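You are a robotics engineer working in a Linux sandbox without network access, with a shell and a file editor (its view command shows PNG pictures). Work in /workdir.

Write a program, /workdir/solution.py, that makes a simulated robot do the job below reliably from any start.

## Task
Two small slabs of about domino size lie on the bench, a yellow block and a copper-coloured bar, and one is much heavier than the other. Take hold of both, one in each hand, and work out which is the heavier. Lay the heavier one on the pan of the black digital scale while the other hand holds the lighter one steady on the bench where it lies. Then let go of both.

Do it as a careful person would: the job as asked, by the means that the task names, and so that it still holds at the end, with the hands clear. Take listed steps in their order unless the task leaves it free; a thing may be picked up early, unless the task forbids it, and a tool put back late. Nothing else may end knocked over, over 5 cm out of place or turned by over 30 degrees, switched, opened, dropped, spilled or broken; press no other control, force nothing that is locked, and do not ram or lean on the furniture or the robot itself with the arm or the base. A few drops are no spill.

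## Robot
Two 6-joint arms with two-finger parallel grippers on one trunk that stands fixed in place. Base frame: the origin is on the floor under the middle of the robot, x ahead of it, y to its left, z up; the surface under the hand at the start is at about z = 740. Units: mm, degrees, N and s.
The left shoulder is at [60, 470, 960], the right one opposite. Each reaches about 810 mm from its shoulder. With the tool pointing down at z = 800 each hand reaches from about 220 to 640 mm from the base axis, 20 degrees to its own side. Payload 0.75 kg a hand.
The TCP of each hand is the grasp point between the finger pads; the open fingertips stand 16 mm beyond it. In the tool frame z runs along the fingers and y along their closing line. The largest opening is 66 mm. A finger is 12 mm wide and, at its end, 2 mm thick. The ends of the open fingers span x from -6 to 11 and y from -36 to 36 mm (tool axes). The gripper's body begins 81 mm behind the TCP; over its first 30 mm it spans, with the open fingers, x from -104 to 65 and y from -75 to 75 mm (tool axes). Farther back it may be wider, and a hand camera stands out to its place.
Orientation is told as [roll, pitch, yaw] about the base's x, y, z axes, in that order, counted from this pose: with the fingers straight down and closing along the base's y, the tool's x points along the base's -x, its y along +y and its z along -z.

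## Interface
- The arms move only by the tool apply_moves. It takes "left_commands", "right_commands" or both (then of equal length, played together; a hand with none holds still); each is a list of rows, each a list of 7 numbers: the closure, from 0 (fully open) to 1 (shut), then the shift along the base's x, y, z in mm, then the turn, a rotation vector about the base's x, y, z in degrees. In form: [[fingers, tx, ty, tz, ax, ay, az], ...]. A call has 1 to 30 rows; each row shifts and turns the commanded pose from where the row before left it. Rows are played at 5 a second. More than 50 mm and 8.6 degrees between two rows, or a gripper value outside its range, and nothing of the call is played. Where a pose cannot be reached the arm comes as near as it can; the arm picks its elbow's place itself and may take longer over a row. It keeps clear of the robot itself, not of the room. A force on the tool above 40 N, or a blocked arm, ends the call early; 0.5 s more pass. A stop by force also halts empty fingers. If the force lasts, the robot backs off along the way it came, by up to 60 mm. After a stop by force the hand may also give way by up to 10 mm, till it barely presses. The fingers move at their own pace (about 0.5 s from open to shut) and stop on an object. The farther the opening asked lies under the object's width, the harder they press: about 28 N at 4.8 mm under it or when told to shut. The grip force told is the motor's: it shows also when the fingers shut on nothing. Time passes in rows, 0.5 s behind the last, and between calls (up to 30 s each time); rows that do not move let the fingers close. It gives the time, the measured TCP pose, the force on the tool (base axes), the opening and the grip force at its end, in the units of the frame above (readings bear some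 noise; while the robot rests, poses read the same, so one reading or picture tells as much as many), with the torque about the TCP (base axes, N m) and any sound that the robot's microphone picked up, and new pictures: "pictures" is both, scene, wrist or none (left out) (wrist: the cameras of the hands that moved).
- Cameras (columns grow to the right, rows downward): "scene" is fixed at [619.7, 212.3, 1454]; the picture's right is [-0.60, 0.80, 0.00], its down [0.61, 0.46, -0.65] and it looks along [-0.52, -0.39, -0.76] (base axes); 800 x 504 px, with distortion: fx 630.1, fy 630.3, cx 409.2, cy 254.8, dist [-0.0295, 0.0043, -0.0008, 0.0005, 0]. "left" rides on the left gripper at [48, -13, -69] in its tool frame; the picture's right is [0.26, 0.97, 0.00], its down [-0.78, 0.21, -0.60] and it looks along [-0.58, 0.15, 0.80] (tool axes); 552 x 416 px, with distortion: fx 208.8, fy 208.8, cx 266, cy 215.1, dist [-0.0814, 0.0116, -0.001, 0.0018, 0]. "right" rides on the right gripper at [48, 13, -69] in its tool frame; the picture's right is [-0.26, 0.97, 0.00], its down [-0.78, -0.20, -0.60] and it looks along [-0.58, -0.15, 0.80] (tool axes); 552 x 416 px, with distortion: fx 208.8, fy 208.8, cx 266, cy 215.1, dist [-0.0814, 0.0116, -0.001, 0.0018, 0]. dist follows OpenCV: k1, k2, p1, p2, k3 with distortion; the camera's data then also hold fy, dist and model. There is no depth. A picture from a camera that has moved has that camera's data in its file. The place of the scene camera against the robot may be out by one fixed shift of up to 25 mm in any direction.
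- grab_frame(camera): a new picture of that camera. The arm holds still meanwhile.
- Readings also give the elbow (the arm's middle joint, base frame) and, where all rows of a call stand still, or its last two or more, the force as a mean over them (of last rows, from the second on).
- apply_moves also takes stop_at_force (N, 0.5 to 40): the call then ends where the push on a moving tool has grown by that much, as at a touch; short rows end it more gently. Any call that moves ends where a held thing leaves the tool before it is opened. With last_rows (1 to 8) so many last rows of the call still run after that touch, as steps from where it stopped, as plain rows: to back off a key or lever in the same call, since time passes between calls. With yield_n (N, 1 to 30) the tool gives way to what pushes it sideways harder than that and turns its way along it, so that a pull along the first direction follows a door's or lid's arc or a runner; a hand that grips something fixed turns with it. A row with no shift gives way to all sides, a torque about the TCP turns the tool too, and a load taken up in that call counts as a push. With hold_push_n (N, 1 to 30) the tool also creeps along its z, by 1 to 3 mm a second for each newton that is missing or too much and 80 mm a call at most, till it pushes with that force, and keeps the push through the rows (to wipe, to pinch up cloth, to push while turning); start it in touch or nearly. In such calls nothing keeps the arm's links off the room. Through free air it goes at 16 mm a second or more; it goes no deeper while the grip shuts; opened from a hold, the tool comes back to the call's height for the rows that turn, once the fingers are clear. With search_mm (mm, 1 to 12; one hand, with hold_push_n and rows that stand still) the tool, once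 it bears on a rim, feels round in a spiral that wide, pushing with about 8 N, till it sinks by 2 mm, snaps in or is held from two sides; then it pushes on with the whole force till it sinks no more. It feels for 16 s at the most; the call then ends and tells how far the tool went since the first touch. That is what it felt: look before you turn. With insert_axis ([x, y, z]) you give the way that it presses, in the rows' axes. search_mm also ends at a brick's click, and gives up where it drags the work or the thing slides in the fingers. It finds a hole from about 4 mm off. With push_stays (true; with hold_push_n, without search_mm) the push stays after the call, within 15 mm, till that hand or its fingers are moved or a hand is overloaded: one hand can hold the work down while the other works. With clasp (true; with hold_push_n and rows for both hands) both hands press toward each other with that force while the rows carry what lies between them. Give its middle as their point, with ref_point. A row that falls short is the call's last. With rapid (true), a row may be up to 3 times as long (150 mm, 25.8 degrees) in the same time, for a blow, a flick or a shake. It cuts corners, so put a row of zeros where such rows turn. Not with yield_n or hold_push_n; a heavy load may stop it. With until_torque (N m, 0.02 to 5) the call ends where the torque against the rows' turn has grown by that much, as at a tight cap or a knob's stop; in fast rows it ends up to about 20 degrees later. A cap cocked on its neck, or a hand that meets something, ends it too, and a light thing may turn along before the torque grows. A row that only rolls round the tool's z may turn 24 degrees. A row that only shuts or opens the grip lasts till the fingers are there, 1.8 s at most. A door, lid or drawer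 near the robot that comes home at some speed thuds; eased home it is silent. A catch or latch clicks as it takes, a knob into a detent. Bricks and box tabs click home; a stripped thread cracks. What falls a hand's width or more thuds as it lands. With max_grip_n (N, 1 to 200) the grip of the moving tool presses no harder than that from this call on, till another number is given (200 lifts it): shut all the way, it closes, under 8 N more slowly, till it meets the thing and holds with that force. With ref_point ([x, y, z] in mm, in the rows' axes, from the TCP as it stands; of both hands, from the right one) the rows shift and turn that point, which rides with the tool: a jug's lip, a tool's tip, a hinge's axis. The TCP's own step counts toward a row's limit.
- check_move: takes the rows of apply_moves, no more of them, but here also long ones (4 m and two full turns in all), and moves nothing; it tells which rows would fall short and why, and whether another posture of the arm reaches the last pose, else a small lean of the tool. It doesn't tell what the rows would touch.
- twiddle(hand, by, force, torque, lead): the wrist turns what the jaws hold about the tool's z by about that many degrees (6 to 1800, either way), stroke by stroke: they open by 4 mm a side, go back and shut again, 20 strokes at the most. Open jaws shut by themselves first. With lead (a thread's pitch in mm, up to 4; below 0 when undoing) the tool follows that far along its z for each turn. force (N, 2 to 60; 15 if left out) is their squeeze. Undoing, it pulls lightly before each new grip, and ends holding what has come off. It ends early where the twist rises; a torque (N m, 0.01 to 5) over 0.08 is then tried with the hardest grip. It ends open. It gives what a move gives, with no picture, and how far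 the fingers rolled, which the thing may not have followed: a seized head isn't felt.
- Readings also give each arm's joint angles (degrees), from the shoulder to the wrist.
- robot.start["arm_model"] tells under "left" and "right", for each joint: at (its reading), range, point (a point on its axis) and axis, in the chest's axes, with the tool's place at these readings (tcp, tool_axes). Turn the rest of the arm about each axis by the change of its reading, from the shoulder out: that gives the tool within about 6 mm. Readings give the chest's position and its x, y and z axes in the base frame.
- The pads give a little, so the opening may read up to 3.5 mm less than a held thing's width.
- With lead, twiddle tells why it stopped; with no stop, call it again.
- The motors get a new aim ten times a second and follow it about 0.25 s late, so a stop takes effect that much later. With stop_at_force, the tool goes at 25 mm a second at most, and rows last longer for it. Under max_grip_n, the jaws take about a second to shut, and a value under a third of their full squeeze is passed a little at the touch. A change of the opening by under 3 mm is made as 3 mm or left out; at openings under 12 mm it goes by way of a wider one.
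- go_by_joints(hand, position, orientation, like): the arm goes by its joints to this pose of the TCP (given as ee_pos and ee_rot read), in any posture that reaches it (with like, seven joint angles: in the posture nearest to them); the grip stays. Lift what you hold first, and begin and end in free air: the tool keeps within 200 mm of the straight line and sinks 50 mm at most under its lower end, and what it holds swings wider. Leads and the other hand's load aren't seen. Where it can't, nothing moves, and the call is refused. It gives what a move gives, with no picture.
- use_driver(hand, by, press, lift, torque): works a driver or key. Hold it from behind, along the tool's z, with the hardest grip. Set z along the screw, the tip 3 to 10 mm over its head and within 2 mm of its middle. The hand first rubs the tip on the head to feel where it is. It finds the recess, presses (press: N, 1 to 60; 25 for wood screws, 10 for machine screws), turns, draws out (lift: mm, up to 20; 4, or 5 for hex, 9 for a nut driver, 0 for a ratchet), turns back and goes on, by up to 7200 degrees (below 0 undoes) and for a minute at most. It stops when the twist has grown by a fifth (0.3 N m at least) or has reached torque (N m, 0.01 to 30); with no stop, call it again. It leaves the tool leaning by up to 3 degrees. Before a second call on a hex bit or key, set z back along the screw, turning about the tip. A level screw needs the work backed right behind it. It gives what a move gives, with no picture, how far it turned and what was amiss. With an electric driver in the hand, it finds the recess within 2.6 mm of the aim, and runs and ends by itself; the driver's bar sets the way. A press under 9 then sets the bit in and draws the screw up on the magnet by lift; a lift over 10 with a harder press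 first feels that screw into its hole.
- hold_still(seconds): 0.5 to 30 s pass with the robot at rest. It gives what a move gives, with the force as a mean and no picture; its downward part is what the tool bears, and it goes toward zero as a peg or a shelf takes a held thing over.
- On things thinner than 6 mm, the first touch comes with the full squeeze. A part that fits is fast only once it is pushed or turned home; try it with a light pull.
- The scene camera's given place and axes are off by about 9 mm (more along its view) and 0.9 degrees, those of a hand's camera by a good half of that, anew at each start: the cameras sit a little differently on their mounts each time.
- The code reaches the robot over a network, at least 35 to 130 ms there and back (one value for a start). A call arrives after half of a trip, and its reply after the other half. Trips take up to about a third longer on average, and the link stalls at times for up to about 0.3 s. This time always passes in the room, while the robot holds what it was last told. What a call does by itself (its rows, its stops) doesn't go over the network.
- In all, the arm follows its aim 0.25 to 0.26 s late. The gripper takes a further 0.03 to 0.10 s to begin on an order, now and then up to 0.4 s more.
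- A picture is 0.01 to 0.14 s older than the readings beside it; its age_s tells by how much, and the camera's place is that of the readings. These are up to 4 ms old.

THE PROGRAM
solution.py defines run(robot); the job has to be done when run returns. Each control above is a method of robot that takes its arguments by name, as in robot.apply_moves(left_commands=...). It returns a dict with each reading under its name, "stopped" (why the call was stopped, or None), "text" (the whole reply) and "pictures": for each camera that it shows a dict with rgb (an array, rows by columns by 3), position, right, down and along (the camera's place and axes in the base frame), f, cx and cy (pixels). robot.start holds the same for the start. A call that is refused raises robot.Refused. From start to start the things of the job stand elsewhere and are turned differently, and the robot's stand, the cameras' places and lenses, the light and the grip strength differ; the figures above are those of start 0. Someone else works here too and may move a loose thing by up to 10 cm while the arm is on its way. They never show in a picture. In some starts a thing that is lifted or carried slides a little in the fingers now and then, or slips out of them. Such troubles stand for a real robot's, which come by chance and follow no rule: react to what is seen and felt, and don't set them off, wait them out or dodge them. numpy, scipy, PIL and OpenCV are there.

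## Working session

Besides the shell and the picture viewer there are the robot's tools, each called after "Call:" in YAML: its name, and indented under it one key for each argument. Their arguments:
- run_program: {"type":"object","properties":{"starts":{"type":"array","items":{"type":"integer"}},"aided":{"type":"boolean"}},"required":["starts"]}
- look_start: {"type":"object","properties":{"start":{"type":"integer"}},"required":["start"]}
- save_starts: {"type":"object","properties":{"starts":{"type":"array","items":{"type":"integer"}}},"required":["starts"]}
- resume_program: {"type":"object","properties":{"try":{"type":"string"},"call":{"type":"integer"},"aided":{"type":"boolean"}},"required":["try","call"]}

Start 0 reads:
time_s: 0.0
left_ee_pos: [290.0, 3.0, 1037.7]
left_ee_rot: [0.6, 0.3, -0.1]
left_contact_force: [-0.5, -1.5, 1.7]
left_ft_torque: [0.08, 0.04, 0.03]
left_finger_gap: 66.1
left_finger_force: 0.1
left_joint angles: [63.8, 38.8, 0.0, 35.6, 0.0, 106.4, 63.6]
left_elbow: [164.1, 259.9, 1156.8]
right_ee_pos: [339.4, -370.8, 1038.1]
right_ee_rot: [-0.1, 0.3, 0.0]
right_contact_force: [0.0, -0.5, 0.2]
right_ft_torque: [0.06, -0.02, -0.05]
right_finger_gap: 66.1
right_finger_force: 0.0
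right_joint angles: [19.5, -11.4, 0.0, 106.7, 0.0, 85.0, 19.4]
right_elbow: [59.0, -469.9, 1266.1]
chest position: [-0.2, 0.0, 959.8]
chest axes: [[1.0, 0.0, 0.0], [0.0, 1.0, 0.0], [0.0, 0.0, 1.0]]
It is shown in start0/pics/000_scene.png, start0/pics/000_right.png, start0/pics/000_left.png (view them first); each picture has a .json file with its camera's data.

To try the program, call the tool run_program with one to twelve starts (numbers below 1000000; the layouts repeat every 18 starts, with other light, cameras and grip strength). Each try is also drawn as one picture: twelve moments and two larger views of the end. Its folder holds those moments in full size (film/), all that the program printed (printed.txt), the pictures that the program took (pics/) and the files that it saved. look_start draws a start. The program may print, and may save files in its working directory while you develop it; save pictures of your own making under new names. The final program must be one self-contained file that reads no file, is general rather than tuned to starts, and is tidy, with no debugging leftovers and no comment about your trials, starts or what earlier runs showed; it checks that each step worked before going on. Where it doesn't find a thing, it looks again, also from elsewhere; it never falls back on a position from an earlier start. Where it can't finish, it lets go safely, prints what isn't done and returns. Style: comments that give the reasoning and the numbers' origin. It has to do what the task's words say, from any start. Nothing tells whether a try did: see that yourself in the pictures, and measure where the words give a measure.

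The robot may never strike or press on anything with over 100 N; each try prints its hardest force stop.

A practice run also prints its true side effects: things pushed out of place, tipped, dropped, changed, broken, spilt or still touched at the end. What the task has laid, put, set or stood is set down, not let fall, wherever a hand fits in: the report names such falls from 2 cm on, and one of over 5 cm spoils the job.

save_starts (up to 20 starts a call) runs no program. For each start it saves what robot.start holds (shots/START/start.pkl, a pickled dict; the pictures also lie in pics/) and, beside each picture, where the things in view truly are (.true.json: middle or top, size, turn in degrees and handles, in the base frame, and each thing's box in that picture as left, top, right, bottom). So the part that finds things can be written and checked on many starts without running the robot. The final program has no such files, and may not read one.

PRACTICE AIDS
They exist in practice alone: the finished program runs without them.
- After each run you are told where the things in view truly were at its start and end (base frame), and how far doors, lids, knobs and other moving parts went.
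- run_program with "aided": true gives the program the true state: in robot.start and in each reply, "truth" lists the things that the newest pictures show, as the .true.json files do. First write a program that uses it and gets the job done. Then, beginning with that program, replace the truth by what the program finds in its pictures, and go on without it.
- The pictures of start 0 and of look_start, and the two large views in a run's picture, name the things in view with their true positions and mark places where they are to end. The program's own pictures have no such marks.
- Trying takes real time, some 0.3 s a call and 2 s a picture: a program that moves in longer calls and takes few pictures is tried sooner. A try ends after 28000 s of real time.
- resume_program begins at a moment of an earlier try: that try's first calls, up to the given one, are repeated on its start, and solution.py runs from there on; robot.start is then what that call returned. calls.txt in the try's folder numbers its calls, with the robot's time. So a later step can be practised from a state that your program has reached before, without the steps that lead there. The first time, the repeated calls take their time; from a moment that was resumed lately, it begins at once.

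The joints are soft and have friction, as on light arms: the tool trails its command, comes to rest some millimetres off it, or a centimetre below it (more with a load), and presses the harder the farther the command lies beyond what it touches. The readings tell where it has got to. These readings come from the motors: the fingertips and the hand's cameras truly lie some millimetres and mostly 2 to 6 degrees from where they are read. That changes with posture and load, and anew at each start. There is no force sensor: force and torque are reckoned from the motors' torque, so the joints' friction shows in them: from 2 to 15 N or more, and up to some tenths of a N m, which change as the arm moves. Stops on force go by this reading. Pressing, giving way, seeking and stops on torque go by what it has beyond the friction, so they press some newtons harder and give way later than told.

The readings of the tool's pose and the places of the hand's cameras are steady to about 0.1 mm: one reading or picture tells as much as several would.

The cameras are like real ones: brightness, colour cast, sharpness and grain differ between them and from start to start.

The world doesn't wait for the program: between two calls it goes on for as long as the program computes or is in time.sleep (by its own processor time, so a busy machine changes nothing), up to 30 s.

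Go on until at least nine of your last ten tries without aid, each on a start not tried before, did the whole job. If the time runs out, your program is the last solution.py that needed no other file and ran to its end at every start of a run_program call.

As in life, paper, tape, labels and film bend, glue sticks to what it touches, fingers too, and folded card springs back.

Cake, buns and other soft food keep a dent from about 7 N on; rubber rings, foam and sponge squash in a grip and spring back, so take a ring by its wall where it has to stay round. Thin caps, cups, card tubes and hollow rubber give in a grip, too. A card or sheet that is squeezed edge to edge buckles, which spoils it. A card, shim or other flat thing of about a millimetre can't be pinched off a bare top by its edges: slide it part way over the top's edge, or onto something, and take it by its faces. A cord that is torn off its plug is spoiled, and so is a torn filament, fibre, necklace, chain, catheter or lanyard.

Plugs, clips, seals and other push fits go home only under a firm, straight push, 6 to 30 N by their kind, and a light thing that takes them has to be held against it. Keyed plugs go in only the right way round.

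```bash
cd /workdir; ls -laR . | head -50; cat start0/pics/*.json; nproc; python3 -V; pip list 2>/dev/null
```

```text
.:
total 16
drwxr-xr-x  4 agent agent 4096 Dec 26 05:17 .
drwxr-xr-x 22 root  root  4096 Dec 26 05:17 ..
drwxr-xr-x  2 agent agent 4096 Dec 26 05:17 pics
drwxr-xr-x  3 agent agent 4096 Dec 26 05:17 start0

./pics:
total 8
drwxr-xr-x 2 agent agent 4096 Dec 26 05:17 .
drwxr-xr-x 4 agent agent 4096 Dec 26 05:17 ..

./start0:
total 12
drwxr-xr-x 3 agent agent 4096 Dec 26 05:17 .
drwxr-xr-x 4 agent agent 4096 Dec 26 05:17 ..
drwxr-xr-x 2 agent agent 4096 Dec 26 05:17 pics

./start0/pics:
total 1204
drwxr-xr-x 2 agent agent   4096 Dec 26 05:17 .
drwxr-xr-x 3 agent agent   4096 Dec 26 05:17 ..
-rw-r--r-- 1 agent agent    272 Jan  1  1970 000_left.json
-rw-r--r-- 1 agent agent 322792 Jan  1  1970 000_left.png
-rw-r--r-- 1 agent agent    277 Jan  1  1970 000_right.json
-rw-r--r-- 1 agent agent 372919 Jan  1  1970 000_right.png
-rw-r--r-- 1 agent agent    275 Jan  1  1970 000_scene.json
-rw-r--r-- 1 agent agent 511035 Jan  1  1970 000_scene.png
{"position": [242.7, -10.5, 1107.7], "right": [-0.2548, 0.9669, 0.0116], "down": [0.7789, 0.1981, 0.595], "along": [0.573, 0.1606, -0.8036], "f": 208.8, "cx": 266.0, "cy": 215.1, "fy": 208.8, "dist": [-0.0814, 0.0116, -0.001, 0.0018, 0], "model": "radial", "age_s": 0.127}{"position": [291.9, -358.1, 1107.8], "right": [0.2551, 0.9669, -0.0036], "down": [0.7793, -0.2034, 0.5928], "along": [0.5724, -0.1541, -0.8053], "f": 208.8, "cx": 266.0, "cy": 215.1, "fy": 208.8, "dist": [-0.0814, 0.0116, -0.001, 0.0018, 0], "model": "radial", "age_s": 0.111}{"position": [619.7, 212.3, 1454.0], "right": [-0.6041, 0.7969, 0.0], "down": [0.6057, 0.4591, -0.6499], "along": [-0.5179, -0.3926, -0.7601], "f": 630.1, "cx": 409.2, "cy": 254.8, "fy":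 630.3, "dist": [-0.0295, 0.0043, -0.0008, 0.0005, 0], "model": "radial", "age_s": 0.123}2
Python 3.13.15
```

View /workdir/start0/pics/000_scene.png

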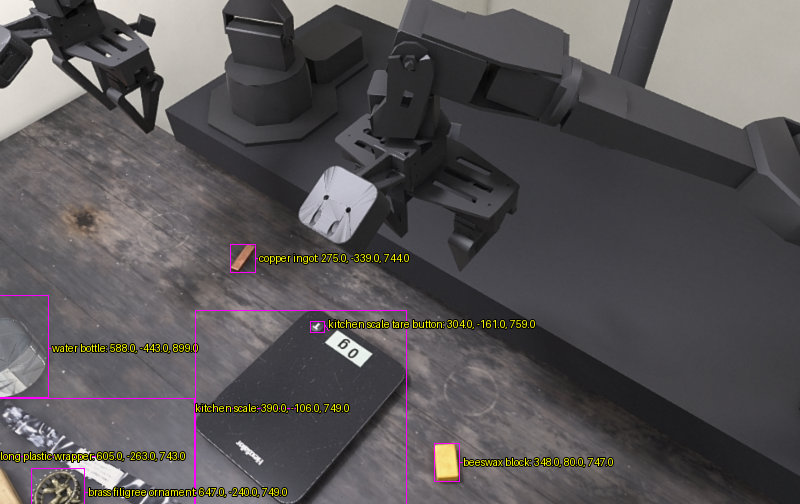

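View /workdir/start0/pics/000_right.png

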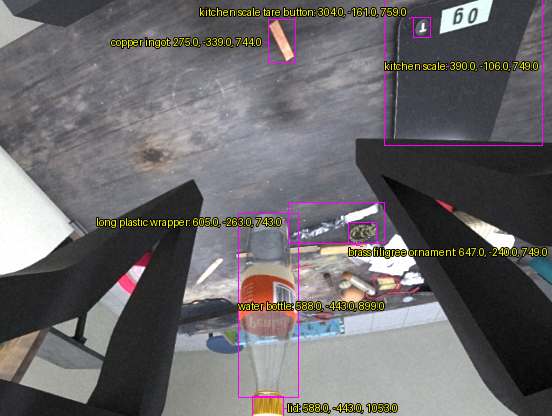

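View /workdir/start0/pics/000_left.png

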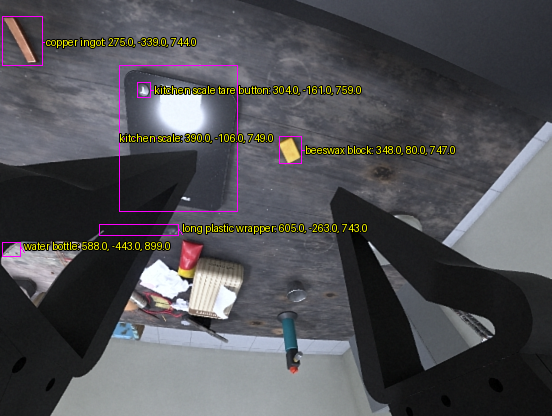

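Call:
save_starts:
  starts: [0,1,2,3,4,5,6,7,8,9,10,11,12,13,14,15,16,17]

```text
shots/0: start.pkl, pics/000_scene.true.json, pics/000_right.true.json, pics/000_left.true.json
shots/1: start.pkl, pics/000_scene.true.json, pics/000_right.true.json, pics/000_left.true.json
shots/2: start.pkl, pics/000_scene.true.json, pics/000_right.true.json, pics/000_left.true.json
shots/3: start.pkl, pics/000_scene.true.json, pics/000_right.true.json, pics/000_left.true.json
shots/4: start.pkl, pics/000_scene.true.json, pics/000_right.true.json, pics/000_left.true.json
shots/5: start.pkl, pics/000_scene.true.json, pics/000_right.true.json, pics/000_left.true.json
shots/6: start.pkl, pics/000_scene.true.json, pics/000_right.true.json, pics/000_left.true.json
shots/7: start.pkl, pics/000_scene.true.json, pics/000_right.true.json, pics/000_left.true.json
shots/8: start.pkl, pics/000_scene.true.json, pics/000_right.true.json, pics/000_left.true.json
shots/9: start.pkl, pics/000_scene.true.json, pics/000_right.true.json, pics/000_left.true.json
shots/10: start.pkl, pics/000_scene.true.json, pics/000_right.true.json, pics/000_left.true.json
shots/11: start.pkl, pics/000_scene.true.json, pics/000_right.true.json, pics/000_left.true.json
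shots/12: start.pkl, pics/000_scene.true.json, pics/000_right.true.json, pics/000_left.true.json
shots/13: start.pkl, pics/000_scene.true.json, pics/000_right.true.json, pics/000_left.true.json
shots/14: start.pkl, pics/000_scene.true.json, pics/000_right.true.json, pics/000_left.true.json
shots/15: start.pkl, pics/000_scene.true.json, pics/000_right.true.json, pics/000_left.true.json
shots/16: start.pkl, pics/000_scene.true.json, pics/000_right.true.json, pics/000_left.true.json
shots/17: start.pkl, pics/000_scene.true.json, pics/000_right.true.json, pics/000_left.true.json
```

```bash
cd /workdir; ls shots/0 shots/0/pics; cat shots/0/pics/000_scene.true.json; echo; python3 -c "
import pickle,pprint
d=pickle.load(open('shots/0/start.pkl','rb'))
for k,v in d.items():
    if k=='pictures':
        for c,p in v.items(): print(c,{a:(b if a!='rgb' else b.shape) for a,b in p.items()})
    else: print(k, repr(v))
"; python3 -c "import cv2,scipy,numpy;print(cv2.__version__,scipy.__version__,numpy.__version__)"; python3 -c "import matplotlib"
```

```text
shots/0:
pics
start.pkl

shots/0/pics:
000_left.json
000_left.png
000_left.true.json
000_right.json
000_right.png
000_right.true.json
000_scene.json
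000_scene.png
000_scene.true.json
{"time_s": 0.0, "things": [{"name": "beeswax block", "centre": [348.0, 80.0, 747.0], "size": [40.0, 25.0, 15.0], "yaw": -139.0, "tilt": 0, "foot_top_z": [740.0, 755.0], "box": [434, 443, 459, 481]}, {"name": "copper ingot", "centre": [275.0, -339.0, 744.0], "size": [50.0, 14.0, 8.0], "yaw": 16.0, "tilt": 0, "foot_top_z": [740.0, 748.0], "box": [230, 244, 255, 272]}, {"name": "kitchen scale pan", "top": [408.0, -106.0, 758.0], "size": [146.0, 140.0], "yaw": -90.0}, {"name": "lid", "centre": [588.0, -443.0, 1053.0], "size": [33.0, 33.0, 16.0], "yaw": 90.0, "tilt": 0, "foot_top_z": [1045.0, 1061.0]}, {"name": "water bottle", "centre": [588.0, -443.0, 899.0], "size": [87.0, 87.0, 318.0], "yaw": 90.0, "tilt": 0, "foot_top_z": [740.0, 1058.0], "box": [-2, 295, 48, 397]}, {"name": "kitchen scale", "centre": [390.0, -106.0, 749.0], "size": [170.0, 220.0, 18.0], "yaw": -90.0, "tilt": 0, "foot_top_z": [740.0, 758.0], "box": [195, 310, 406, 506]}, {"name": "kitchen scale tare button", "centre": [304.0, -161.0, 759.0], "handles": [[304.0, -161.0, 761.0]], "moves": "slides", "axis": [0.0, 0.0, -1.0], "now": -0.0, "shut_open": [0.0, 2.0], "box": [310, 321, 324, 332]}, {"name": "long plastic wrapper", "centre": [605.0, -263.0, 743.0], "corners": [[563.0, -114.0, 742.0], [619.0, -416.0, 740.0], [644.0, -413.0, 746.0], [588.0, -110.0, 740.0]], "top_z": 750.0, "own_corners": [[644.0, -413.0, 746.0], [588.0, -110.0, 740.0], [563.0, -114.0, 742.0], [619.0, -416.0, 740.0]], "lies_open": 1.0, "box": [-2, 398, 194, 516]}, {"name": "brass filigree ornament", "centre": [647.0, -240.0, 749.0], "size": [64.0, 49.0, 18.0], "yaw": 82.0, "tilt": 0, "foot_top_z": [740.0, 758.0], "box": [31, 468, 84, 515]}]}
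stopped None
text 'time_s: 0.0\nleft_ee_pos: [290.0, 3.0, 1037.7]\nleft_ee_rot: [0.6, 0.3, -0.1]\nleft_contact_force: [-0.5, -1.5, 1.7]\nleft_ft_torque: [0.08, 0.04, 0.03]\nleft_finger_gap: 66.1\nleft_finger_force: 0.1\nleft_joint angles: [63.8, 38.8, 0.0, 35.6, 0.0, 106.4, 63.6]\nleft_elbow: [164.1, 259.9, 1156.8]\nright_ee_pos: [339.4, -370.8, 1038.1]\nright_ee_rot: [-0.1, 0.3, 0.0]\nright_contact_force: [0.0, -0.5, 0.2]\nright_ft_torque: [0.06, -0.02, -0.05]\nright_finger_gap: 66.1\nright_finger_force: 0.0\nright_joint angles: [19.5, -11.4, 0.0, 106.7, 0.0, 85.0, 19.4]\nright_elbow: [59.0, -469.9, 1266.1]\nchest position: [-0.2, 0.0, 959.8]\nchest axes: [[1.0, 0.0, 0.0], [0.0, 1.0, 0.0], [0.0, 0.0, 1.0]]'
time_s 0.0
left_ee_pos [290.0, 3.0, 1037.7]
left_ee_rot [0.6, 0.3, -0.1]
left_contact_force [-0.5, -1.5, 1.7]
left_ft_torque [0.08, 0.04, 0.03]
left_finger_gap 66.1
left_finger_force 0.1
left_joint angles [63.8, 38.8, 0.0, 35.6, 0.0, 106.4, 63.6]
left_elbow [164.1, 259.9, 1156.8]
right_ee_pos [339.4, -370.8, 1038.1]
right_ee_rot [-0.1, 0.3, 0.0]
right_contact_force [0.0, -0.5, 0.2]
right_ft_torque [0.06, -0.02, -0.05]
right_finger_gap 66.1
right_finger_force 0.0
right_joint angles [19.5, -11.4, 0.0, 106.7, 0.0, 85.0, 19.4]
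right_elbow [59.0, -469.9, 1266.1]
chest position [-0.2, 0.0, 959.8]
chest axes [[1.0, 0.0, 0.0], [0.0, 1.0, 0.0], [0.0, 0.0, 1.0]]
scene {'position': array([ 619.7,  212.3, 1454. ]), 'right': array([-0.6041,  0.7969,  0.    ]), 'down': array([ 0.6057,  0.4591, -0.6499]), 'along': array([-0.5179, -0.3926, -0.7601]), 'f': 630.1, 'cx': 409.2, 'cy': 254.8, 'fy': 630.3, 'dist': array([-0.0295,  0.0043, -0.0008,  0.0005,  0.    ]), 'model': 'radial', 'age_s': 0.123, 'rgb': (504, 800, 3)}
right {'position': array([ 291.9, -358.1, 1107.8]), 'right': array([ 0.2551,  0.9669, -0.0036]), 'down': array([ 0.7793, -0.2034,  0.5928]), 'along': array([ 0.5724, -0.1541, -0.8053]), 'f': 208.8, 'cx': 266.0, 'cy': 215.1, 'fy': 208.8, 'dist': array([-0.0814,  0.0116, -0.001 ,  0.0018,  0.    ]), 'model': 'radial', 'age_s': 0.111, 'rgb': (416, 552, 3)}
left {'position': array([ 242.7,  -10.5, 1107.7]), 'right': array([-0.2548,  0.9669,  0.0116]), 'down': array([0.7789, 0.1981, 0.595 ]), 'along': array([ 0.573 ,  0.1606, -0.8036]), 'f': 208.8, 'cx': 266.0, 'cy': 215.1, 'fy': 208.8, 'dist': array([-0.0814,  0.0116, -0.001 ,  0.0018,  0.    ]), 'model': 'radial', 'age_s': 0.127, 'rgb': (416, 552, 3)}
arm_model {'left': {'at': [63.76, 38.75, 0.01, 35.61, 0.03, 106.37, 63.65], 'range': [[-175.0, 175.0], [-104.0, 70.0], [0.0, 0.0], [2.0, 178.0], [-175.0, 175.0], [-105.0, 126.0], [-175.0, 175.0]], 'point': [[60.0, 470.0, -48.0], [60.0, 470.0, 0.0], [60.0, 470.0, 0.0], [163.6, 259.9, 196.7], [248.7, 87.2, 250.6], [291.3, 0.8, 277.5], [290.6, 2.0, 172.8]], 'axis': [[0.0, 0.0, -1.0], [0.897, 0.4421, 0.0], [0.0, 0.0, 0.0], [0.897, 0.4421, 0.0], [-0.4258, 0.8638, -0.2695], [0.897, 0.442, -0.0006], [0.0062, -0.0112, 0.9999]], 'slides': [False, False, False, False, False, False, False], 'tcp': [290.1, 3.0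, 77.8], 'tool_axes': [[-1.0, 0.0013, 0.0054], [0.0013, 0.9999, 0.0112], [-0.0054, 0.0112, -0.9999]]}, 'right': {'at': [19.53, -11.38, 0.0, 106.7, 0.02, 85.05, 19.45], 'range': [[-175.0, 175.0], [-104.0, 70.0], [0.0, 0.0], [2.0, 178.0], [-175.0, 175.0], [-105.0, 126.0], [-175.0, 175.0]], 'point': [[60.0, -470.0, -48.1], [60.0, -470.0, 0.0], [60.0, -470.0, 0.0], [59.2, -470.3, 305.9], [246.9, -403.7, 287.3], [340.8, -370.4, 278.0], [340.1, -370.6, 173.3]], 'axis': [[0.0, 0.0, 1.0], [-0.3343, 0.9425, 0.0], [0.0, 0.0, 0.0], [-0.3343, 0.9425, 0.0], [0.9384, 0.3328, -0.0928], [-0.3342, 0.9425, 0.0004], [-0.0063, -0.0018, -1.0]], 'slides': [False, False, False, False, False, False, False], 'tcp': [339.6, -370.8, 78.3], 'tool_axes': [[-1.0, -0.0006, 0.0055], [-0.0006, 1.0, -0.0018], [-0.0055, -0.0018, -1.0]]}}
4.12.0 1.16.1 2.3.5Traceback (most recent call last):
  File "<string>", line 1, in <module>
    import matplotlib
ModuleNotFoundError: No module named 'matplotlib'
```

```bash
cd /workdir; mkdir -p view; cat > mont.py <<'E'
import sys,cv2,numpy as np
def mont(ims,cols,out,scale=1.0,labels=None):
    ims=[cv2.resize(i,None,fx=scale,fy=scale,interpolation=cv2.INTER_AREA if scale<1 else cv2.INTER_CUBIC) if scale!=1 else i.copy() for i in ims]
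    h=max(i.shape[0] for i in ims);w=max(i.shape[1] for i in ims)
    rows=(len(ims)+cols-1)//cols
    M=np.zeros((rows*h,cols*w,3),np.uint8)
    for k,i in enumerate(ims):
        if labels: cv2.putText(i,str(labels[k]),(4,16),0,0.55,(0,255,0),2)
        M[k//cols*h:k//cols*h+i.shape[0],k%cols*w:k%cols*w+i.shape[1]]=i
    cv2.imwrite(out,M)
E
python3 -c "
from mont import *
for j,rg in enumerate([range(0,6),range(6,12),range(12,18)]):
    mont([cv2.imread(f'shots/{s}/pics/000_scene.png') for s in rg],2,f'view/scene{j}.png',1,list(rg))
"
python3 - <<'E'
import json,pickle
for s in range(18):
    T={}
    for c in ['scene','left','right']:
        t=json.load(open(f'shots/{s}/pics/000_{c}.true.json'))
        if s==0 and c=='scene': print(type(t))
        print(s,c,t) if False else None
    d=pickle.load(open(f'shots/{s}/start.pkl','rb'))
    print(s,d['left_ee_pos'],d['right_ee_pos'],d['pictures']['scene']['position'])
E
```

```text
<class 'dict'>
0 [290.0, 3.0, 1037.7] [339.4, -370.8, 1038.1] [ 619.7  212.3 1454. ]
1 [367.4, 199.7, 998.5] [335.1, -113.0, 1023.8] [ -59.4  431.2 1475. ]
2 [346.8, 72.3, 1021.5] [457.7, -299.3, 955.6] [ 886.1 -335.1 1264.8]
3 [427.5, 340.6, 1011.0] [341.4, -93.0, 1010.8] [ 855.2  119.6 1398.6]
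4 [384.7, 163.2, 943.7] [375.7, -182.8, 935.1] [ -28.2 -321.4 1512.5]
5 [349.2, 59.7, 983.5] [468.2, -364.5, 967.6] [ 944.8  269.5 1693.4]
6 [371.3, 192.6, 956.5] [339.3, -101.5, 1007.9] [ 732.4  316.8 1352. ]
7 [289.9, 5.4, 1037.2] [322.8, -352.5, 994.8] [ 113.5 -688.7 1251.8]
8 [402.2, 113.1, 961.2] [417.1, -245.2, 982.1] [ 877.6  124.9 1344.6]
9 [480.7, 353.8, 990.3] [403.6, -107.1, 932.1] [ 937.5  356.4 1805.5]
10 [394.0, 139.6, 939.4] [399.6, -251.4, 955.9] [-141.8 -353.7 1455.5]
11 [452.4, 276.7, 996.5] [340.0, -98.6, 1030.6] [1112.2 -266.  1533. ]
12 [346.1, 73.4, 980.2] [466.0, -346.6, 930.9] [ 882.4  326.6 1655.9]
13 [371.7, 191.2, 972.6] [382.5, -167.5, 938.6] [ 911.5  -27.4 1352.6]
14 [343.6, 84.2, 969.6] [368.5, -198.1, 1007.2] [ 814.7  -27.2 1390.6]
15 [341.7, 92.2, 993.2] [424.8, -262.4, 975.8] [1042.2  255.  1661.7]
16 [356.8, 218.9, 1020.0] [332.6, -121.6, 1021.7] [ 681.4  206.8 1452.3]
17 [341.8, 92.8, 980.4] [329.0, -131.3, 1030.0] [ 763.4 -110.6 1438.2]
```

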